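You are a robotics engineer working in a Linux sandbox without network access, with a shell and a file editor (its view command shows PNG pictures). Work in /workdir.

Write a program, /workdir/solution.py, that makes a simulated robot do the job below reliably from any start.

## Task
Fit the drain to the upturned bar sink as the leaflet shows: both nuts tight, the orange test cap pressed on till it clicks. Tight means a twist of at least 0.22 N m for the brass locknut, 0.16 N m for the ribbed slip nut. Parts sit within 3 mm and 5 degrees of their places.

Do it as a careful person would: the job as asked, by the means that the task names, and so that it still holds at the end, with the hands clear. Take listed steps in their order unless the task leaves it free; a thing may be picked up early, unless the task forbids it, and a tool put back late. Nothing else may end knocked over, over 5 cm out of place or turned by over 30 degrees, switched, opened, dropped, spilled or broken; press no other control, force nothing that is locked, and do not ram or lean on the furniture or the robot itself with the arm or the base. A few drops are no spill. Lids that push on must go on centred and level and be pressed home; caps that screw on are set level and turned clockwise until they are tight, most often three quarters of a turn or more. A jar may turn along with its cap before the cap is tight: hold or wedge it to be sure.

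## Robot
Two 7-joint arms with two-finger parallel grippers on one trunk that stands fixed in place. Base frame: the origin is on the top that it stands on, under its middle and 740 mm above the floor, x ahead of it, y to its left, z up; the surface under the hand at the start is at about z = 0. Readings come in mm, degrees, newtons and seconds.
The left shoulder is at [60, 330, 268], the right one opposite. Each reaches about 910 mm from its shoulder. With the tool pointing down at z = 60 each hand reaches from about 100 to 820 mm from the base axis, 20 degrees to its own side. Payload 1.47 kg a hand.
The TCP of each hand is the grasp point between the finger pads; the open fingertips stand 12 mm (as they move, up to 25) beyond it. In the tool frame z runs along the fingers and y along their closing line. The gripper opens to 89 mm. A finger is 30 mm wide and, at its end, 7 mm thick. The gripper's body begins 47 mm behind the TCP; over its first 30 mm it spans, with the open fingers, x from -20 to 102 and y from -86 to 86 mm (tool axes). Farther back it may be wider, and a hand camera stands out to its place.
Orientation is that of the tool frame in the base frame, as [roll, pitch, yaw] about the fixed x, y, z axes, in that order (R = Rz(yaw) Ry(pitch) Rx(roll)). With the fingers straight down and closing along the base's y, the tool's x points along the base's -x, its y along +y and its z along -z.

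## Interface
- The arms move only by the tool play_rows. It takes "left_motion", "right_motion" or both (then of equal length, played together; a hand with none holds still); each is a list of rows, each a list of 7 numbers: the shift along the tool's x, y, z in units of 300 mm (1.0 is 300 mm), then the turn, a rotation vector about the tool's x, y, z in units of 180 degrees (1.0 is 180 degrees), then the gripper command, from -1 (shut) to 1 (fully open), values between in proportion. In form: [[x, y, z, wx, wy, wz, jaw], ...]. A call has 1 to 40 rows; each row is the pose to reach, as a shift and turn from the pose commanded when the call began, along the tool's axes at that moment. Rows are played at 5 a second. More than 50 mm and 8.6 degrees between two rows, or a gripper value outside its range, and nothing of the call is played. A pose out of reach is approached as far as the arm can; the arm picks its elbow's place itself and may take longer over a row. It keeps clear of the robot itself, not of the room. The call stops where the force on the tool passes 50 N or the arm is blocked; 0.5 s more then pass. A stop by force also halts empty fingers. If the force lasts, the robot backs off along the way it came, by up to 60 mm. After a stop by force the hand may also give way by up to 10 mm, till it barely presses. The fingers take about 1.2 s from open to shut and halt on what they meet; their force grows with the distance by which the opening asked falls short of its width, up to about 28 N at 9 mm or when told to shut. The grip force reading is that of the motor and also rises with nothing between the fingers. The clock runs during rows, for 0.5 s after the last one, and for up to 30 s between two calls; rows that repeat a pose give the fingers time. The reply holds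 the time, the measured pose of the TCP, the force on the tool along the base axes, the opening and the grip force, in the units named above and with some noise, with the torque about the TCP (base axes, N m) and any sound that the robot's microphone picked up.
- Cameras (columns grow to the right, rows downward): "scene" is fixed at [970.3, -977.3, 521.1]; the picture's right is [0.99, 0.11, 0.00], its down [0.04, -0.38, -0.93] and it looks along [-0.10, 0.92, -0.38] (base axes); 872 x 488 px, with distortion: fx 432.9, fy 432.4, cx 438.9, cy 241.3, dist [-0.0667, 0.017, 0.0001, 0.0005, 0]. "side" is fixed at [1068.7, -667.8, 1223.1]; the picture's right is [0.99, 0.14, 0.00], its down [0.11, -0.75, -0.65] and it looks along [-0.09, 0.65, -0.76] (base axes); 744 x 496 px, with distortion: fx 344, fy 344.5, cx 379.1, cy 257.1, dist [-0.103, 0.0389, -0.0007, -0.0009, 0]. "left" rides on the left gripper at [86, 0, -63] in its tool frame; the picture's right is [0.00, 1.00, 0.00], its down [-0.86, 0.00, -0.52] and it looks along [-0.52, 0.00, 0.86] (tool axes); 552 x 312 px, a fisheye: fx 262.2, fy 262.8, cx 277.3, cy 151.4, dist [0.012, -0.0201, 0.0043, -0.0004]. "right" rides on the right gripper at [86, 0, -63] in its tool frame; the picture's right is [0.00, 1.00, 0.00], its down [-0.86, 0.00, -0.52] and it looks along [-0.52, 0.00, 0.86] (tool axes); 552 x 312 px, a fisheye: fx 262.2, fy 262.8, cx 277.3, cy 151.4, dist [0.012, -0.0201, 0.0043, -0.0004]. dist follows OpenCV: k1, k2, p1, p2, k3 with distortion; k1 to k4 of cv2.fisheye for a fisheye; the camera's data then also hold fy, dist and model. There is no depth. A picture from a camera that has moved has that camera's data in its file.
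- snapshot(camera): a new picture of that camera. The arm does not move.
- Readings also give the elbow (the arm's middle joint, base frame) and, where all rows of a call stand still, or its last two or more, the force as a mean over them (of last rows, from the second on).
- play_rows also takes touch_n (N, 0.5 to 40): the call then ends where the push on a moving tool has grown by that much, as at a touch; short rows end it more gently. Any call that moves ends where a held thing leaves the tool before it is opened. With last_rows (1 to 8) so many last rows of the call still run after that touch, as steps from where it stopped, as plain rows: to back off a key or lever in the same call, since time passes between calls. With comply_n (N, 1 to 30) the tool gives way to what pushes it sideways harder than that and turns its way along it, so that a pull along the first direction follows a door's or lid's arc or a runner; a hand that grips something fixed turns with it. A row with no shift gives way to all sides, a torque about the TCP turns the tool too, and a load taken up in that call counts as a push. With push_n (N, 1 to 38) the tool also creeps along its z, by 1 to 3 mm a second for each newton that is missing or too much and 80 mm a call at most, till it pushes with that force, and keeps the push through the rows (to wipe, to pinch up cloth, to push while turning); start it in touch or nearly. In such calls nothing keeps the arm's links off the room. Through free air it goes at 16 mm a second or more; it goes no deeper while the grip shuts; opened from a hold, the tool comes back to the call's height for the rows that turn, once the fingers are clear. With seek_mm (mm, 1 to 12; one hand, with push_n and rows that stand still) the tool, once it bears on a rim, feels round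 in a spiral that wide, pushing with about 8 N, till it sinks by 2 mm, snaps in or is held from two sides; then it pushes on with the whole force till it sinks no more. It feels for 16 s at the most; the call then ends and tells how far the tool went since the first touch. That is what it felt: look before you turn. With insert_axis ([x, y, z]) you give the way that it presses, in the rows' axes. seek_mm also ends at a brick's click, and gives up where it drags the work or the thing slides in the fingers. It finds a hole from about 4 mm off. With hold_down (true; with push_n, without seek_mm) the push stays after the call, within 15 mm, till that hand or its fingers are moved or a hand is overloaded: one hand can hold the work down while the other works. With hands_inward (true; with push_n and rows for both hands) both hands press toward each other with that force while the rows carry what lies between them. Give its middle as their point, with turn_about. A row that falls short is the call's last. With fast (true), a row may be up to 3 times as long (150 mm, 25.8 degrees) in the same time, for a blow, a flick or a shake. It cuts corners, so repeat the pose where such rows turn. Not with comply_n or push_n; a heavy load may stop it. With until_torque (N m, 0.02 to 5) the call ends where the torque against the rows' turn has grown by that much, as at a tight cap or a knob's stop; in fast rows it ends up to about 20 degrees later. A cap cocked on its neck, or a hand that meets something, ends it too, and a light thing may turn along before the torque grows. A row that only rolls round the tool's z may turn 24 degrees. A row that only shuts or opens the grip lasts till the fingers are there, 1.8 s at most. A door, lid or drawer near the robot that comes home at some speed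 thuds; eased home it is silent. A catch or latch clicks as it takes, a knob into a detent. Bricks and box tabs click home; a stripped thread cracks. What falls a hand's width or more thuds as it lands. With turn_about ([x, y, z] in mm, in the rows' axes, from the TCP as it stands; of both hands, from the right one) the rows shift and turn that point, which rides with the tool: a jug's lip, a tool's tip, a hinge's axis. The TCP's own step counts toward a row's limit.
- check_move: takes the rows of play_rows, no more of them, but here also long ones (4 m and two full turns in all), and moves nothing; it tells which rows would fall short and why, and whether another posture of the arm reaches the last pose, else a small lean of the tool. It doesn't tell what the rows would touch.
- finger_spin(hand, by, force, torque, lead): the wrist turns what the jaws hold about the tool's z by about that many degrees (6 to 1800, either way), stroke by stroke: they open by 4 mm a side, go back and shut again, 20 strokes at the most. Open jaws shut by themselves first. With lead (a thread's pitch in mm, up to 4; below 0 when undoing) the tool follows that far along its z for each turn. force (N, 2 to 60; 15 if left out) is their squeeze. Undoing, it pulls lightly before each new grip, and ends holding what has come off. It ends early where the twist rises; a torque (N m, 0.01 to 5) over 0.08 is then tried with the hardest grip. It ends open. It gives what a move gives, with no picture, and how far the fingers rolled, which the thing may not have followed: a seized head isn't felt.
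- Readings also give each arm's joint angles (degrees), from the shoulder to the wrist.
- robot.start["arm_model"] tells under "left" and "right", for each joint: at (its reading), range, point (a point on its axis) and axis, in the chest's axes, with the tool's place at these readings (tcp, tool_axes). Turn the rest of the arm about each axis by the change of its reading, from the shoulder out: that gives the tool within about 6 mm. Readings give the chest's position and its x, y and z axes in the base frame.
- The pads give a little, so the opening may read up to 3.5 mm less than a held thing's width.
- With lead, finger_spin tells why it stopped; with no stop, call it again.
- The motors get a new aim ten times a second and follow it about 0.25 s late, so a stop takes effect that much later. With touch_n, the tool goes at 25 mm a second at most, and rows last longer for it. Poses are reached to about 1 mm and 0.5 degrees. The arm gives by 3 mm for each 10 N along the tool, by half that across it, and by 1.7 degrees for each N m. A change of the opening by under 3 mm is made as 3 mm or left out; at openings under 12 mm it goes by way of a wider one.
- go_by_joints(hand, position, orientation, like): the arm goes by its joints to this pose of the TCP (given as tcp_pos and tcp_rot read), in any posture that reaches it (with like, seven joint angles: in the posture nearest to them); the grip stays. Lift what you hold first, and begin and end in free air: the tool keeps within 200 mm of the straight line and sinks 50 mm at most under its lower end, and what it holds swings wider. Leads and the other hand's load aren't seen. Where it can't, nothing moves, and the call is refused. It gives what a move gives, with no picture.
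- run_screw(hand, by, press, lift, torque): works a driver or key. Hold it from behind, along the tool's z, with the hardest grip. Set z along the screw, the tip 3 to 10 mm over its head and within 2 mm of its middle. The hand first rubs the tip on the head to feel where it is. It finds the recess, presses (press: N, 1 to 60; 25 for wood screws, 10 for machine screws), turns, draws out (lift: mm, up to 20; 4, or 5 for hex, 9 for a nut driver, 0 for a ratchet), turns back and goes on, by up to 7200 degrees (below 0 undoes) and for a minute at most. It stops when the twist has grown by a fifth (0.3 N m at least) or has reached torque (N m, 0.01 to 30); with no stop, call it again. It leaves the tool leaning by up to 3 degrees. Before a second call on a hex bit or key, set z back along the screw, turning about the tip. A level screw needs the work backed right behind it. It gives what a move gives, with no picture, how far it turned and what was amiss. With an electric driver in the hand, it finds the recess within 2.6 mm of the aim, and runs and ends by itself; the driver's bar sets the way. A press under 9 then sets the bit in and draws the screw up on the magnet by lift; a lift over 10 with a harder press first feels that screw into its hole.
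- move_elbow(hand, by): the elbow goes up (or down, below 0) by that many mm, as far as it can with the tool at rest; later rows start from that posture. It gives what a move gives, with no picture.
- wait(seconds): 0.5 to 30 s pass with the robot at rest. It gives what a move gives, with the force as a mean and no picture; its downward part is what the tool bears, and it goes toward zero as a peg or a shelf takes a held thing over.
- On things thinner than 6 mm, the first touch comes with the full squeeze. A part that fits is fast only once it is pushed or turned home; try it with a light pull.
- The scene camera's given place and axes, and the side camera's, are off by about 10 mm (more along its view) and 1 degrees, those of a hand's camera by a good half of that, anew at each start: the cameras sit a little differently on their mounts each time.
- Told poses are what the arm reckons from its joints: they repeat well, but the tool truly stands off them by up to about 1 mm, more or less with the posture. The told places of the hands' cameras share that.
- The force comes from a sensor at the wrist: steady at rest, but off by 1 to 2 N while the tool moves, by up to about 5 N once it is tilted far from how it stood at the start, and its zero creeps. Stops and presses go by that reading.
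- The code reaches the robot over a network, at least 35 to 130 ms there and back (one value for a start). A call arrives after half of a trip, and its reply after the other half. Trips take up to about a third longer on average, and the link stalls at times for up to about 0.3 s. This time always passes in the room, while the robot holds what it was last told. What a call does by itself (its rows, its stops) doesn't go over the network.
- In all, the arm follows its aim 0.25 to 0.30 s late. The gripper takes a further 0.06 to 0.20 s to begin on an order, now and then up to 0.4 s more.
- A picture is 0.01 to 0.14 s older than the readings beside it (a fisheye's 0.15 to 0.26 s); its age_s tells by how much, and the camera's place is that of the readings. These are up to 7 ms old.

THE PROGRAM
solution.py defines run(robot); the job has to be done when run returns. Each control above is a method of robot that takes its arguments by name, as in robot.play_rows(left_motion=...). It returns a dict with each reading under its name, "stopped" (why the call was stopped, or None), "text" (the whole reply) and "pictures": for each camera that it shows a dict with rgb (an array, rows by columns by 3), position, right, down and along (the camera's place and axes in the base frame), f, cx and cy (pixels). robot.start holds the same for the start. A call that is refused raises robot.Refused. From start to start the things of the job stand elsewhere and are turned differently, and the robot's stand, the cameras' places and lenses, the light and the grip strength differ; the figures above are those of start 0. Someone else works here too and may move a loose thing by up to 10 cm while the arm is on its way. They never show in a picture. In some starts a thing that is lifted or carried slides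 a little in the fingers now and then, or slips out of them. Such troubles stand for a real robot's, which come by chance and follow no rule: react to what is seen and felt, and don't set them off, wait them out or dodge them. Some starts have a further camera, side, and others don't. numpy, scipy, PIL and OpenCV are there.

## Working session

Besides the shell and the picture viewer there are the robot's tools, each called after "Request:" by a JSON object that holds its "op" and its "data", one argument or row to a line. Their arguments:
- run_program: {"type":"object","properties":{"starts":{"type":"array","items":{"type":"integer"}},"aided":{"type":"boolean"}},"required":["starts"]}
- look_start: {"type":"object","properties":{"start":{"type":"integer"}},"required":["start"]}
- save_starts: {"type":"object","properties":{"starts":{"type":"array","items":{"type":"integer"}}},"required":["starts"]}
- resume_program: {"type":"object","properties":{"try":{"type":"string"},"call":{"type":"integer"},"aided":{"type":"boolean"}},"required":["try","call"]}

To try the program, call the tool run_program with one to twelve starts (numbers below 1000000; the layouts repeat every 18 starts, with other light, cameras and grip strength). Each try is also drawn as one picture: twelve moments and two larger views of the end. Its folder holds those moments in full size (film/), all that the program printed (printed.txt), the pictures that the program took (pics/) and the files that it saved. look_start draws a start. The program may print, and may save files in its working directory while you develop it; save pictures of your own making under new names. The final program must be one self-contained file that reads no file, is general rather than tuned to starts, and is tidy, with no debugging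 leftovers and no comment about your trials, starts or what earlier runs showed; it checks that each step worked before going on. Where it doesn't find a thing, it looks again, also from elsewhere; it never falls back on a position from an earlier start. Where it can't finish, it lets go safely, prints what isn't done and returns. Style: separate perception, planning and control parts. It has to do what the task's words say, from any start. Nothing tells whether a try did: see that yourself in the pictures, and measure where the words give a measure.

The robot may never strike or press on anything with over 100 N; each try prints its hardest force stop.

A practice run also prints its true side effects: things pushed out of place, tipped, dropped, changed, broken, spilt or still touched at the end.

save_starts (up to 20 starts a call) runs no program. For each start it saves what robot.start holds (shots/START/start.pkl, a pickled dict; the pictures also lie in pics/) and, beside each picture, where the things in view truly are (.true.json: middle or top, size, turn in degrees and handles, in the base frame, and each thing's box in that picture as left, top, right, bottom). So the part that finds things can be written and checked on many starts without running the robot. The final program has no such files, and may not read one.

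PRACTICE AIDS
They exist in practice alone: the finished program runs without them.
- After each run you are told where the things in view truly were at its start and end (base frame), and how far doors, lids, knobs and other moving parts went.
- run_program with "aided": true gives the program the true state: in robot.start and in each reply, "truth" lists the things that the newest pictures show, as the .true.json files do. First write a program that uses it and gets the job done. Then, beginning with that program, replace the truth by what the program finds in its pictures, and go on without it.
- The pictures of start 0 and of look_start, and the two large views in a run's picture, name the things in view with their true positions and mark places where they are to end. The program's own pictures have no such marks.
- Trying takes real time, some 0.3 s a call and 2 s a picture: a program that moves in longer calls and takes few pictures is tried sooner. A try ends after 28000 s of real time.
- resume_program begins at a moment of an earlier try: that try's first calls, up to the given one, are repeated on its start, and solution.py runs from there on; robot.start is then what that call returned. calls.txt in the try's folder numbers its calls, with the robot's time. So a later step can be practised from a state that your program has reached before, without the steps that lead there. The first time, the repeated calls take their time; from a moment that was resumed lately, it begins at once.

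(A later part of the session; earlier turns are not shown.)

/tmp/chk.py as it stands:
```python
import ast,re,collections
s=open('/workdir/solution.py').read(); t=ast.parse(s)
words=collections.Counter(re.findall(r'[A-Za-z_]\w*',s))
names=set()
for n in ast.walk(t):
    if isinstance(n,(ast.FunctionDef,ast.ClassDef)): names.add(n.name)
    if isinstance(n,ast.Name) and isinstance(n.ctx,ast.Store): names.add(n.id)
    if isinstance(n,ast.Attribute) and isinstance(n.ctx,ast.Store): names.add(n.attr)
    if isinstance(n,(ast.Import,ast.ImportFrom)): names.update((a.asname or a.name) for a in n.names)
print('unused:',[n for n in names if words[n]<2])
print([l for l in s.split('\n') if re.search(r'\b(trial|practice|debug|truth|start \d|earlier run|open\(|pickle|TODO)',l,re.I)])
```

Request:
{"op": "run_program", "data": {
  "starts": [252,253,254,255,256,257,258,259,260,261,262,263]
}}

```text
start 252: the program ran to its end; ended at 1098 s after 774 calls; force stops 0; side effects: none; picture: runs/094_start252/film.png
truly, at the start (base frame, mm): upturned bar sink middle [492.0, 37.0, 70.0], turned -74.0 degrees; rubber gasket middle [609.0, -223.0, 23.0], turned 101.0 degrees; friction ring middle [544.0, -308.0, 22.0], turned 101.0 degrees; tailpiece washer middle [474.0, 485.0, 6.0], turned 35.0 degrees; flanged tailpiece middle [472.0, 310.0, 47.0], turned 163.0 degrees; brass locknut middle [452.0, -255.0, 27.0], turned 101.0 degrees; ribbed slip nut middle [633.0, 443.0, 9.0], turned -54.0 degrees; test cap middle [346.0, 393.0, 10.0], turned -162.0 degrees; leaflet middle [199.0, -36.0, 133.0], turned 90.0 degrees; pipe board middle [490.0, 360.0, 15.0], turned 90.0 degrees
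truly, at the end (base frame, mm): upturned bar sink middle [490.0, 36.0, 70.0], turned -75.0 degrees; rubber gasket middle [491.0, 36.0, 102.0], turned 177.0 degrees; friction ring middle [489.0, 36.0, 105.0], turned 177.0 degrees; tailpiece washer middle [491.0, 37.0, 141.0], turned -54.0 degrees; flanged tailpiece middle [490.0, 37.0, 180.0], turned -151.0 degrees; brass locknut middle [490.0, 36.0, 111.0], turned -164.0 degrees; ribbed slip nut middle [490.0, 36.0, 140.0], turned 162.0 degrees; test cap middle [490.0, 37.0, 212.0], turned 126.0 degrees; pipe board middle [490.0, 360.0, 15.0], turned 90.0 degrees; ring board middle [537.0, -273.0, 11.0], turned 101.0 degrees
Fitted: rubber gasket.
Fitted: friction ring.
Fitted: locknut.
Fitted: tailpiece washer.
Fitted: tailpiece.
Fitted: slip nut.
Setback: the test cap is hung up.
Fitted: test cap.

start 253: the program ran to its end; ended at 1063 s after 714 calls; force stops 0; side effects: none; picture: runs/094_start253/film.png
truly, at the start (base frame, mm): upturned bar sink middle [479.0, 4.0, 70.0], turned -168.0 degrees; rubber gasket middle [583.0, -278.0, 23.0], turned 88.0 degrees; friction ring middle [500.0, -344.0, 22.0], turned 88.0 degrees; tailpiece washer middle [584.0, 227.0, 8.0], turned -32.0 degrees; flanged tailpiece middle [318.0, 363.0, 17.0], turned 88.0 degrees; brass locknut middle [423.0, -271.0, 27.0], turned 88.0 degrees; ribbed slip nut middle [610.0, 446.0, 9.0], turned 179.0 degrees; test cap middle [543.0, 315.0, 19.0], turned 102.0 degrees; leaflet middle [190.0, 51.0, 133.0], turned 88.0 degrees; pipe board middle [467.0, 308.0, 15.0], turned 96.0 degrees; ring board middle [501.0, -309.0, 11.0], turned 88.0 degrees
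truly, at the end (base frame, mm): upturned bar sink middle [479.0, 3.0, 70.0], turned -175.0 degrees; rubber gasket middle [479.0, 3.0, 102.0], turned -5.0 degrees; friction ring middle [478.0, 3.0, 105.0], turned 156.0 degrees; tailpiece washer middle [479.0, 3.0, 141.0], turned -7.0 degrees; flanged tailpiece middle [479.0, 3.0, 180.0], turned -16.0 degrees; brass locknut middle [479.0, 3.0, 111.0], turned 143.0 degrees; ribbed slip nut middle [479.0, 3.0, 140.0], turned 112.0 degrees; test cap middle [479.0, 3.0, 212.0], turned 21.0 degrees; ring board middle [501.0, -309.0, 11.0], turned 88.0 degrees; pipe board middle [467.0, 308.0, 15.0], turned 96.0 degrees
Fitted: rubber gasket.
Fitted: friction ring.
Fitted: locknut.
Fitted: tailpiece washer.
Fitted: tailpiece.
Fitted: slip nut.
Fitted: test cap.

start 254: the program ran to its end; ended at 945 s after 629 calls; force stops 0; side effects: none; picture: runs/094_start254/film.png
truly, at the start (base frame, mm): upturned bar sink middle [493.0, 123.0, 70.0], turned -21.0 degrees; rubber gasket middle [604.0, -173.0, 23.0], turned 96.0 degrees; friction ring middle [532.0, -251.0, 22.0], turned 96.0 degrees; tailpiece washer middle [373.0, 339.0, 6.0], turned 138.0 degrees; flanged tailpiece middle [350.0, 439.0, 38.0], turned -62.0 degrees; brass locknut middle [445.0, -190.0, 27.0], turned 96.0 degrees; ribbed slip nut middle [554.0, 548.0, 9.0], turned 114.0 degrees; test cap middle [634.0, 412.0, 10.0], turned 178.0 degrees; leaflet middle [197.0, 28.0, 133.0], turned 90.0 degrees; ring board middle [528.0, -216.0, 11.0], turned 96.0 degrees
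truly, at the end (base frame, mm): upturned bar sink middle [494.0, 125.0, 70.0], turned -25.0 degrees; rubber gasket middle [494.0, 124.0, 102.0], turned 1.0 degrees; friction ring middle [495.0, 124.0, 105.0], turned -177.0 degrees; tailpiece washer middle [494.0, 124.0, 141.0], turned 134.0 degrees; flanged tailpiece middle [494.0, 124.0, 180.0], turned -94.0 degrees; brass locknut middle [494.0, 125.0, 111.0], turned -167.0 degrees; ribbed slip nut middle [494.0, 125.0, 140.0], turned 172.0 degrees; test cap middle [494.0, 124.0, 212.0], turned 21.0 degrees; pipe board middle [491.0, 414.0, 15.0], turned 88.0 degrees
Fitted: rubber gasket.
Fitted: friction ring.
Fitted: locknut.
Fitted: tailpiece washer.
Fitted: tailpiece.
Fitted: slip nut.
Fitted: test cap.

start 255: the program ran to its end; ended at 1144 s after 756 calls; force stops 0; side effects: none; picture: runs/094_start255/film.png
truly, at the start (base frame, mm): upturned bar sink middle [497.0, 12.0, 70.0], turned 99.0 degrees; rubber gasket middle [543.0, -245.0, 23.0], turned 107.0 degrees; friction ring middle [488.0, -335.0, 22.0], turned 107.0 degrees; tailpiece washer middle [400.0, 307.0, 6.0], turned -47.0 degrees; flanged tailpiece middle [510.0, 258.0, 17.0], turned 162.0 degrees; brass locknut middle [390.0, -292.0, 27.0], turned 107.0 degrees; ribbed slip nut middle [367.0, 418.0, 9.0], turned -86.0 degrees; test cap middle [618.0, 353.0, 16.0], turned 163.0 degrees; leaflet middle [179.0, -22.0, 133.0], turned 95.0 degrees; ring board middle [477.0, -302.0, 11.0], turned 107.0 degrees; pipe board middle [517.0, 399.0, 15.0], turned 80.0 degrees
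truly, at the end (base frame, mm): upturned bar sink middle [496.0, 9.0, 70.0], turned 96.0 degrees; rubber gasket middle [495.0, 8.0, 102.0], turned 8.0 degrees; friction ring middle [495.0, 8.0, 105.0], turned -171.0 degrees; tailpiece washer middle [496.0, 9.0, 141.0], turned -144.0 degrees; flanged tailpiece middle [496.0, 9.0, 180.0], turned -76.0 degrees; brass locknut middle [496.0, 9.0, 111.0], turned -162.0 degrees; ribbed slip nut middle [496.0, 9.0, 140.0], turned -155.0 degrees; test cap middle [496.0, 9.0, 212.0], turned 21.0 degrees; pipe board middle [517.0, 399.0, 15.0], turned 80.0 degrees; ring board middle [477.0, -302.0, 11.0], turned 107.0 degrees
Setback: the rubber gasket is hung up.
Fitted: rubber gasket.
Fitted: friction ring.
Fitted: locknut.
Setback: the fingers did not close on the tailpiece washer.
Setback: the tailpiece washer is no longer where it was.
Fitted: tailpiece washer.
Fitted: tailpiece.
Fitted: slip nut.
Fitted: test cap.

start 256: the program ran to its end; ended at 1048 s after 726 calls; force stops 0; side effects: none; picture: runs/094_start256/film.png
truly, at the start (base frame, mm): upturned bar sink middle [420.0, 36.0, 70.0], turned 51.0 degrees; rubber gasket middle [280.0, -229.0, 23.0], turned 45.0 degrees; friction ring middle [174.0, -221.0, 22.0], turned 45.0 degrees; tailpiece washer middle [680.0, 70.0, 6.0], turned -172.0 degrees; flanged tailpiece middle [476.0, 290.0, 17.0], turned -126.0 degrees; brass locknut middle [168.0, -115.0, 27.0], turned 45.0 degrees; ribbed slip nut middle [718.0, 267.0, 15.0], turned -118.0 degrees; test cap middle [588.0, 177.0, 19.0], turned 101.0 degrees; leaflet middle [281.0, 324.0, 133.0], turned 46.0 degrees; pipe board middle [618.0, 230.0, 15.0], turned 47.0 degrees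; ring board middle [199.0, -196.0, 11.0], turned 45.0 degrees
truly, at the end (base frame, mm): upturned bar sink middle [415.0, 36.0, 70.0], turned 47.0 degrees; rubber gasket middle [414.0, 37.0, 102.0], turned -178.0 degrees; friction ring middle [416.0, 37.0, 105.0], turned -5.0 degrees; tailpiece washer middle [416.0, 37.0, 141.0], turned 136.0 degrees; flanged tailpiece middle [416.0, 36.0, 180.0], turned -64.0 degrees; brass locknut middle [415.0, 36.0, 111.0], turned 48.0 degrees; ribbed slip nut middle [415.0, 36.0, 140.0], turned -118.0 degrees; test cap middle [416.0, 36.0, 212.0], turned 101.0 degrees; pipe board middle [618.0, 230.0, 15.0], turned 47.0 degrees; leaflet middle [281.0, 324.0, 133.0], turned 46.0 degrees
Fitted: rubber gasket.
Fitted: friction ring.
Fitted: locknut.
Setback: the fingers did not close on the tailpiece washer.
Setback: the fingers did not close on the tailpiece washer.
Fitted: tailpiece washer.
Fitted: tailpiece.
Fitted: slip nut.
Fitted: test cap.

start 257: the program ran to its end; ended at 1006 s after 647 calls; force stops 0; side effects: none; picture: runs/094_start257/film.png
truly, at the start (base frame, mm): upturned bar sink middle [512.0, 29.0, 70.0], turned 161.0 degrees; rubber gasket middle [559.0, -259.0, 23.0], turned 82.0 degrees; friction ring middle [470.0, -317.0, 22.0], turned 82.0 degrees; tailpiece washer middle [386.0, 319.0, 11.0], turned 130.0 degrees; flanged tailpiece middle [549.0, 218.0, 17.0], turned -5.0 degrees; brass locknut middle [401.0, -237.0, 27.0], turned 82.0 degrees; ribbed slip nut middle [635.0, 463.0, 9.0], turned 164.0 degrees; test cap middle [467.0, 263.0, 16.0], turned -70.0 degrees; pipe board middle [490.0, 360.0, 15.0], turned 90.0 degrees; leaflet middle [192.0, 26.0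, 133.0], turned 89.0 degrees; ring board middle [475.0, -283.0, 11.0], turned 82.0 degrees
truly, at the end (base frame, mm): upturned bar sink middle [515.0, 29.0, 70.0], turned 152.0 degrees; rubber gasket middle [515.0, 29.0, 102.0], turned -12.0 degrees; friction ring middle [515.0, 29.0, 105.0], turned 166.0 degrees; tailpiece washer middle [516.0, 29.0, 141.0], turned 61.0 degrees; flanged tailpiece middle [516.0, 29.0, 180.0], turned -35.0 degrees; brass locknut middle [515.0, 29.0, 111.0], turned 140.0 degrees; ribbed slip nut middle [515.0, 29.0, 140.0], turned -136.0 degrees; test cap middle [516.0, 29.0, 212.0], turned -164.0 degrees; pipe board middle [490.0, 360.0, 15.0], turned 90.0 degrees; ring board middle [475.0, -283.0, 11.0], turned 82.0 degrees
Fitted: rubber gasket.
Fitted: friction ring.
Fitted: locknut.
Fitted: tailpiece washer.
Fitted: tailpiece.
Fitted: slip nut.
Fitted: test cap.

start 258: the program ran to its end; ended at 983 s after 654 calls; force stops 0; side effects: none; picture: runs/094_start258/film.png
truly, at the start (base frame, mm): upturned bar sink middle [479.0, 42.0, 70.0], turned 86.0 degrees; rubber gasket middle [589.0, -205.0, 23.0], turned 98.0 degrees; friction ring middle [519.0, -286.0, 22.0], turned 98.0 degrees; tailpiece washer middle [503.0, 228.0, 6.0], turned 54.0 degrees; flanged tailpiece middle [557.0, 467.0, 38.0], turned 13.0 degrees; brass locknut middle [431.0, -227.0, 27.0], turned 98.0 degrees; ribbed slip nut middle [350.0, 413.0, 9.0], turned 178.0 degrees; test cap middle [528.0, 395.0, 19.0], turned 75.0 degrees; leaflet middle [187.0, -16.0, 133.0], turned 91.0 degrees; ring board middle [515.0, -251.0, 11.0], turned 98.0 degrees
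truly, at the end (base frame, mm): upturned bar sink middle [480.0, 43.0, 70.0], turned 83.0 degrees; rubber gasket middle [478.0, 43.0, 102.0], turned 174.0 degrees; friction ring middle [480.0, 44.0, 105.0], turned 174.0 degrees; tailpiece washer middle [480.0, 43.0, 141.0], turned 24.0 degrees; flanged tailpiece middle [480.0, 43.0, 180.0], turned 169.0 degrees; brass locknut middle [480.0, 43.0, 111.0], turned -168.0 degrees; ribbed slip nut middle [480.0, 43.0, 140.0], turned -162.0 degrees; test cap middle [480.0, 43.0, 212.0], turned 90.0 degrees; pipe board middle [490.0, 360.0, 15.0], turned 90.0 degrees; ring board middle [515.0, -251.0, 11.0], turned 98.0 degrees
Fitted: rubber gasket.
Fitted: friction ring.
Fitted: locknut.
Fitted: tailpiece washer.
Fitted: tailpiece.
Fitted: slip nut.
Fitted: test cap.

start 259: the program ran to its end; ended at 982 s after 663 calls; force stops 0; side effects: none; picture: runs/094_start259/film.png
truly, at the start (base frame, mm): upturned bar sink middle [516.0, 9.0, 70.0], turned 91.0 degrees; rubber gasket middle [569.0, -235.0, 23.0], turned 101.0 degrees; friction ring middle [504.0, -320.0, 22.0], turned 101.0 degrees; tailpiece washer middle [349.0, 229.0, 6.0], turned 169.0 degrees; flanged tailpiece middle [426.0, 484.0, 17.0], turned 168.0 degrees; brass locknut middle [412.0, -267.0, 27.0], turned 101.0 degrees; ribbed slip nut middle [606.0, 267.0, 13.0], turned 97.0 degrees; test cap middle [632.0, 356.0, 10.0], turned 92.0 degrees; leaflet middle [212.0, -58.0, 133.0], turned 84.0 degrees; pipe board middle [490.0, 360.0, 15.0], turned 90.0 degrees; ring board middle [497.0, -285.0, 11.0], turned 101.0 degrees
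truly, at the end (base frame, mm): upturned bar sink middle [512.0, 7.0, 70.0], turned 89.0 degrees; rubber gasket middle [512.0, 8.0, 102.0], turned -179.0 degrees; friction ring middle [512.0, 6.0, 105.0], turned -178.0 degrees; tailpiece washer middle [512.0, 7.0, 141.0], turned 48.0 degrees; flanged tailpiece middle [512.0, 6.0, 180.0], turned 47.0 degrees; brass locknut middle [512.0, 7.0, 111.0], turned -166.0 degrees; ribbed slip nut middle [512.0, 7.0, 140.0], turned -130.0 degrees; test cap middle [512.0, 6.0, 212.0], turned 63.0 degrees; pipe board middle [490.0, 360.0, 15.0], turned 90.0 degrees; ring board middle [497.0, -285.0, 11.0], turned 101.0 degrees
Fitted: rubber gasket.
Fitted: friction ring.
Fitted: locknut.
Fitted: tailpiece washer.
Fitted: tailpiece.
Fitted: slip nut.
Fitted: test cap.

start 260: the program ran to its end; ended at 1035 s after 661 calls; force stops 0; side effects: none; picture: runs/094_start260/film.png
truly, at the start (base frame, mm): upturned bar sink middle [498.0, 78.0, 70.0], turned -107.0 degrees; rubber gasket middle [569.0, -175.0, 23.0], turned 87.0 degrees; friction ring middle [485.0, -240.0, 22.0], turned 87.0 degrees; tailpiece washer middle [496.0, 395.0, 15.0], turned -85.0 degrees; flanged tailpiece middle [350.0, 403.0, 17.0], turned 85.0 degrees; brass locknut middle [410.0, -166.0, 27.0], turned 87.0 degrees; ribbed slip nut middle [349.0, 296.0, 9.0], turned -27.0 degrees; test cap middle [632.0, 343.0, 10.0], turned -113.0 degrees; leaflet middle [215.0, -10.0, 133.0], turned 90.0 degrees; pipe board middle [490.0, 360.0, 15.0], turned 90.0 degrees; ring board middle [487.0, -205.0, 11.0], turned 87.0 degrees
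truly, at the end (base frame, mm): upturned bar sink middle [500.0, 77.0, 70.0], turned -108.0 degrees; rubber gasket middle [499.0, 77.0, 102.0], turned -179.0 degrees; friction ring middle [500.0, 76.0, 105.0], turned 176.0 degrees; tailpiece washer middle [500.0, 77.0, 141.0], turned -116.0 degrees; flanged tailpiece middle [500.0, 77.0, 180.0], turned 138.0 degrees; brass locknut middle [500.0, 77.0, 111.0], turned 149.0 degrees; ribbed slip nut middle [500.0, 77.0, 140.0], turned -12.0 degrees; test cap middle [500.0, 77.0, 212.0], turned -83.0 degrees; pipe board middle [490.0, 360.0, 15.0], turned 90.0 degrees
truly, parts that move: work light head turns from 0 (shut) to 60 (open) degrees: 0 at the start, 0 to 0 on the way, 0 at the end
Fitted: rubber gasket.
Fitted: friction ring.
Fitted: locknut.
Fitted: tailpiece washer.
Fitted: tailpiece.
Fitted: slip nut.
Fitted: test cap.

start 261: the program ran to its end; ended at 854 s after 555 calls; force stops 0; side effects: none; picture: runs/094_start261/film.png
truly, at the start (base frame, mm): upturned bar sink middle [497.0, 30.0, 70.0], turned 165.0 degrees; rubber gasket middle [579.0, -245.0, 23.0], turned 108.0 degrees; friction ring middle [525.0, -336.0, 22.0], turned 108.0 degrees; tailpiece washer middle [624.0, 468.0, 6.0], turned -16.0 degrees; flanged tailpiece middle [393.0, 527.0, 17.0], turned 24.0 degrees; brass locknut middle [427.0, -295.0, 27.0], turned 108.0 degrees; ribbed slip nut middle [529.0, 482.0, 18.0], turned -94.0 degrees; test cap middle [494.0, 262.0, 10.0], turned -30.0 degrees; leaflet middle [197.0, -42.0, 133.0], turned 87.0 degrees; ring board middle [514.0, -303.0, 11.0], turned 108.0 degrees
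truly, at the end (base frame, mm): upturned bar sink middle [496.0, 27.0, 70.0], turned 164.0 degrees; rubber gasket middle [495.0, 27.0, 102.0], turned -170.0 degrees; friction ring middle [496.0, 26.0, 105.0], turned -169.0 degrees; tailpiece washer middle [496.0, 27.0, 141.0], turned -79.0 degrees; flanged tailpiece middle [496.0, 27.0, 180.0], turned -165.0 degrees; brass locknut middle [496.0, 27.0, 111.0], turned -165.0 degrees; ribbed slip nut middle [496.0, 27.0, 140.0], turned -166.0 degrees; test cap middle [496.0, 27.0, 212.0], turned -19.0 degrees; pipe board middle [509.0, 399.0, 15.0], turned 94.0 degrees; ring board middle [514.0, -303.0, 11.0], turned 108.0 degrees
Fitted: rubber gasket.
Fitted: friction ring.
Fitted: locknut.
Fitted: tailpiece washer.
Fitted: tailpiece.
Fitted: slip nut.
Fitted: test cap.

start 262: the program ran to its end; ended at 1107 s after 728 calls; force stops 0; side effects: none; picture: runs/094_start262/film.png
truly, at the start (base frame, mm): upturned bar sink middle [476.0, 30.0, 70.0], turned 104.0 degrees; rubber gasket middle [590.0, -233.0, 23.0], turned 103.0 degrees; friction ring middle [528.0, -319.0, 22.0], turned 103.0 degrees; tailpiece washer middle [376.0, 274.0, 6.0], turned 117.0 degrees; flanged tailpiece middle [419.0, 507.0, 18.0], turned 3.0 degrees; brass locknut middle [434.0, -269.0, 27.0], turned 103.0 degrees; ribbed slip nut middle [623.0, 234.0, 9.0], turned 1.0 degrees; test cap middle [554.0, 492.0, 10.0], turned -22.0 degrees; leaflet middle [170.0, -30.0, 133.0], turned 87.0 degrees; ring board middle [520.0, -285.0, 11.0], turned 103.0 degrees; pipe board middle [490.0, 360.0, 15.0], turned 90.0 degrees
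truly, at the end (base frame, mm): upturned bar sink middle [473.0, 28.0, 70.0], turned 102.0 degrees; rubber gasket middle [473.0, 27.0, 102.0], turned 177.0 degrees; friction ring middle [473.0, 28.0, 105.0], turned -171.0 degrees; tailpiece washer middle [474.0, 28.0, 141.0], turned -46.0 degrees; flanged tailpiece middle [474.0, 28.0, 180.0], turned -114.0 degrees; brass locknut middle [473.0, 28.0, 111.0], turned -159.0 degrees; ribbed slip nut middle [473.0, 28.0, 140.0], turned -46.0 degrees; test cap middle [474.0, 28.0, 212.0], turned -101.0 degrees; pipe board middle [490.0, 360.0, 15.0], turned 90.0 degrees; ring board middle [520.0, -285.0, 11.0], turned 103.0 degrees
Fitted: rubber gasket.
Fitted: friction ring.
Fitted: locknut.
Fitted: tailpiece washer.
Setback: the left arm was stopped: stopped in row 3 (left hand): the held thing left the tool; the commanded pose is now the measured one.
Setback: the tailpiece is not in the hand.
Setback: the left arm was stopped: stopped (left hand): the held thing left the tool; the commanded pose is now the measured one.
Setback: the tailpiece is not in the hand.
Setback: the tailpiece is no longer where it was.
Fitted: tailpiece.
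Fitted: slip nut.
Fitted: test cap.

start 263: the program ran to its end; ended at 908 s after 568 calls; force stops 0; side effects: none; picture: runs/094_start263/film.png
truly, at the start (base frame, mm): upturned bar sink middle [491.0, 17.0, 70.0], turned 74.0 degrees; rubber gasket middle [629.0, -254.0, 23.0], turned 90.0 degrees; friction ring middle [550.0, -325.0, 22.0], turned 90.0 degrees; tailpiece washer middle [543.0, 307.0, 15.0], turned 160.0 degrees; flanged tailpiece middle [440.0, 341.0, 47.0], turned 84.0 degrees; brass locknut middle [469.0, -255.0, 27.0], turned 90.0 degrees; ribbed slip nut middle [533.0, 378.0, 18.0], turned -106.0 degrees; test cap middle [364.0, 303.0, 16.0], turned 105.0 degrees; leaflet middle [193.0, -4.0, 133.0], turned 85.0 degrees; pipe board middle [486.0, 320.0, 15.0], turned 68.0 degrees; ring board middle [549.0, -290.0, 11.0], turned 90.0 degrees
truly, at the end (base frame, mm): upturned bar sink middle [493.0, 18.0, 70.0], turned 70.0 degrees; rubber gasket middle [492.0, 19.0, 102.0], turned 25.0 degrees; friction ring middle [493.0, 18.0, 105.0], turned 85.0 degrees; tailpiece washer middle [492.0, 18.0, 141.0], turned 106.0 degrees; flanged tailpiece middle [492.0, 18.0, 180.0], turned 17.0 degrees; brass locknut middle [493.0, 18.0, 111.0], turned -163.0 degrees; ribbed slip nut middle [493.0, 18.0, 140.0], turned -172.0 degrees; test cap middle [492.0, 18.0, 212.0], turned 73.0 degrees; ring board middle [549.0, -290.0, 11.0], turned 90.0 degrees; pipe board middle [486.0, 321.0, 15.0], turned 68.0 degrees
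Fitted: rubber gasket.
Fitted: friction ring.
Fitted: locknut.
Fitted: tailpiece washer.
Fitted: tailpiece.
Fitted: slip nut.
Fitted: test cap.
```

```bash
cd /workdir; cmp solution.py dev/bak/solution_094.py && echo "same as tested"; python /tmp/chk.py; awk 'length>120' solution.py | wc -l; grep -c Setback runs/094_start*/printed.txt | tr '\n' ' '; echo; grep -l "left the tool" runs/09[34]_start*/printed.txt; grep -h "Stopped\|could not be put" runs/09[34]_start*/printed.txt | wc -l
```

```text
same as tested
unused: []
[]
0
runs/094_start252/printed.txt:1 runs/094_start253/printed.txt:0 runs/094_start254/printed.txt:0 runs/094_start255/printed.txt:3 runs/094_start256/printed.txt:2 runs/094_start257/printed.txt:0 runs/094_start258/printed.txt:0 runs/094_start259/printed.txt:0 runs/094_start260/printed.txt:0 runs/094_start261/printed.txt:0 runs/094_start262/printed.txt:5 runs/094_start263/printed.txt:0 
runs/093_start241/printed.txt
runs/094_start262/printed.txt
0
```

View /workdir/runs/094_start262/film.png

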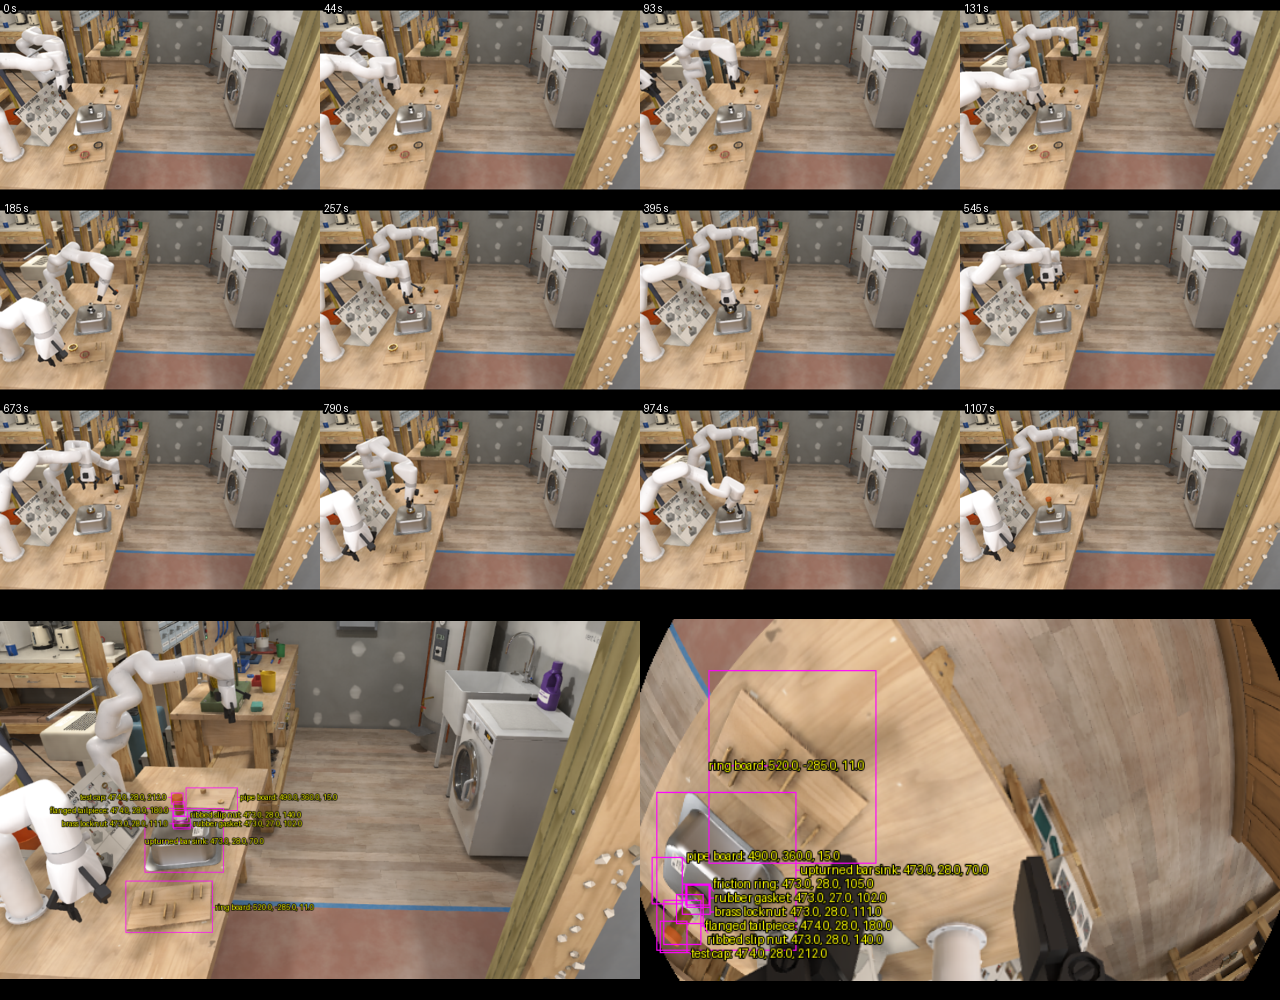

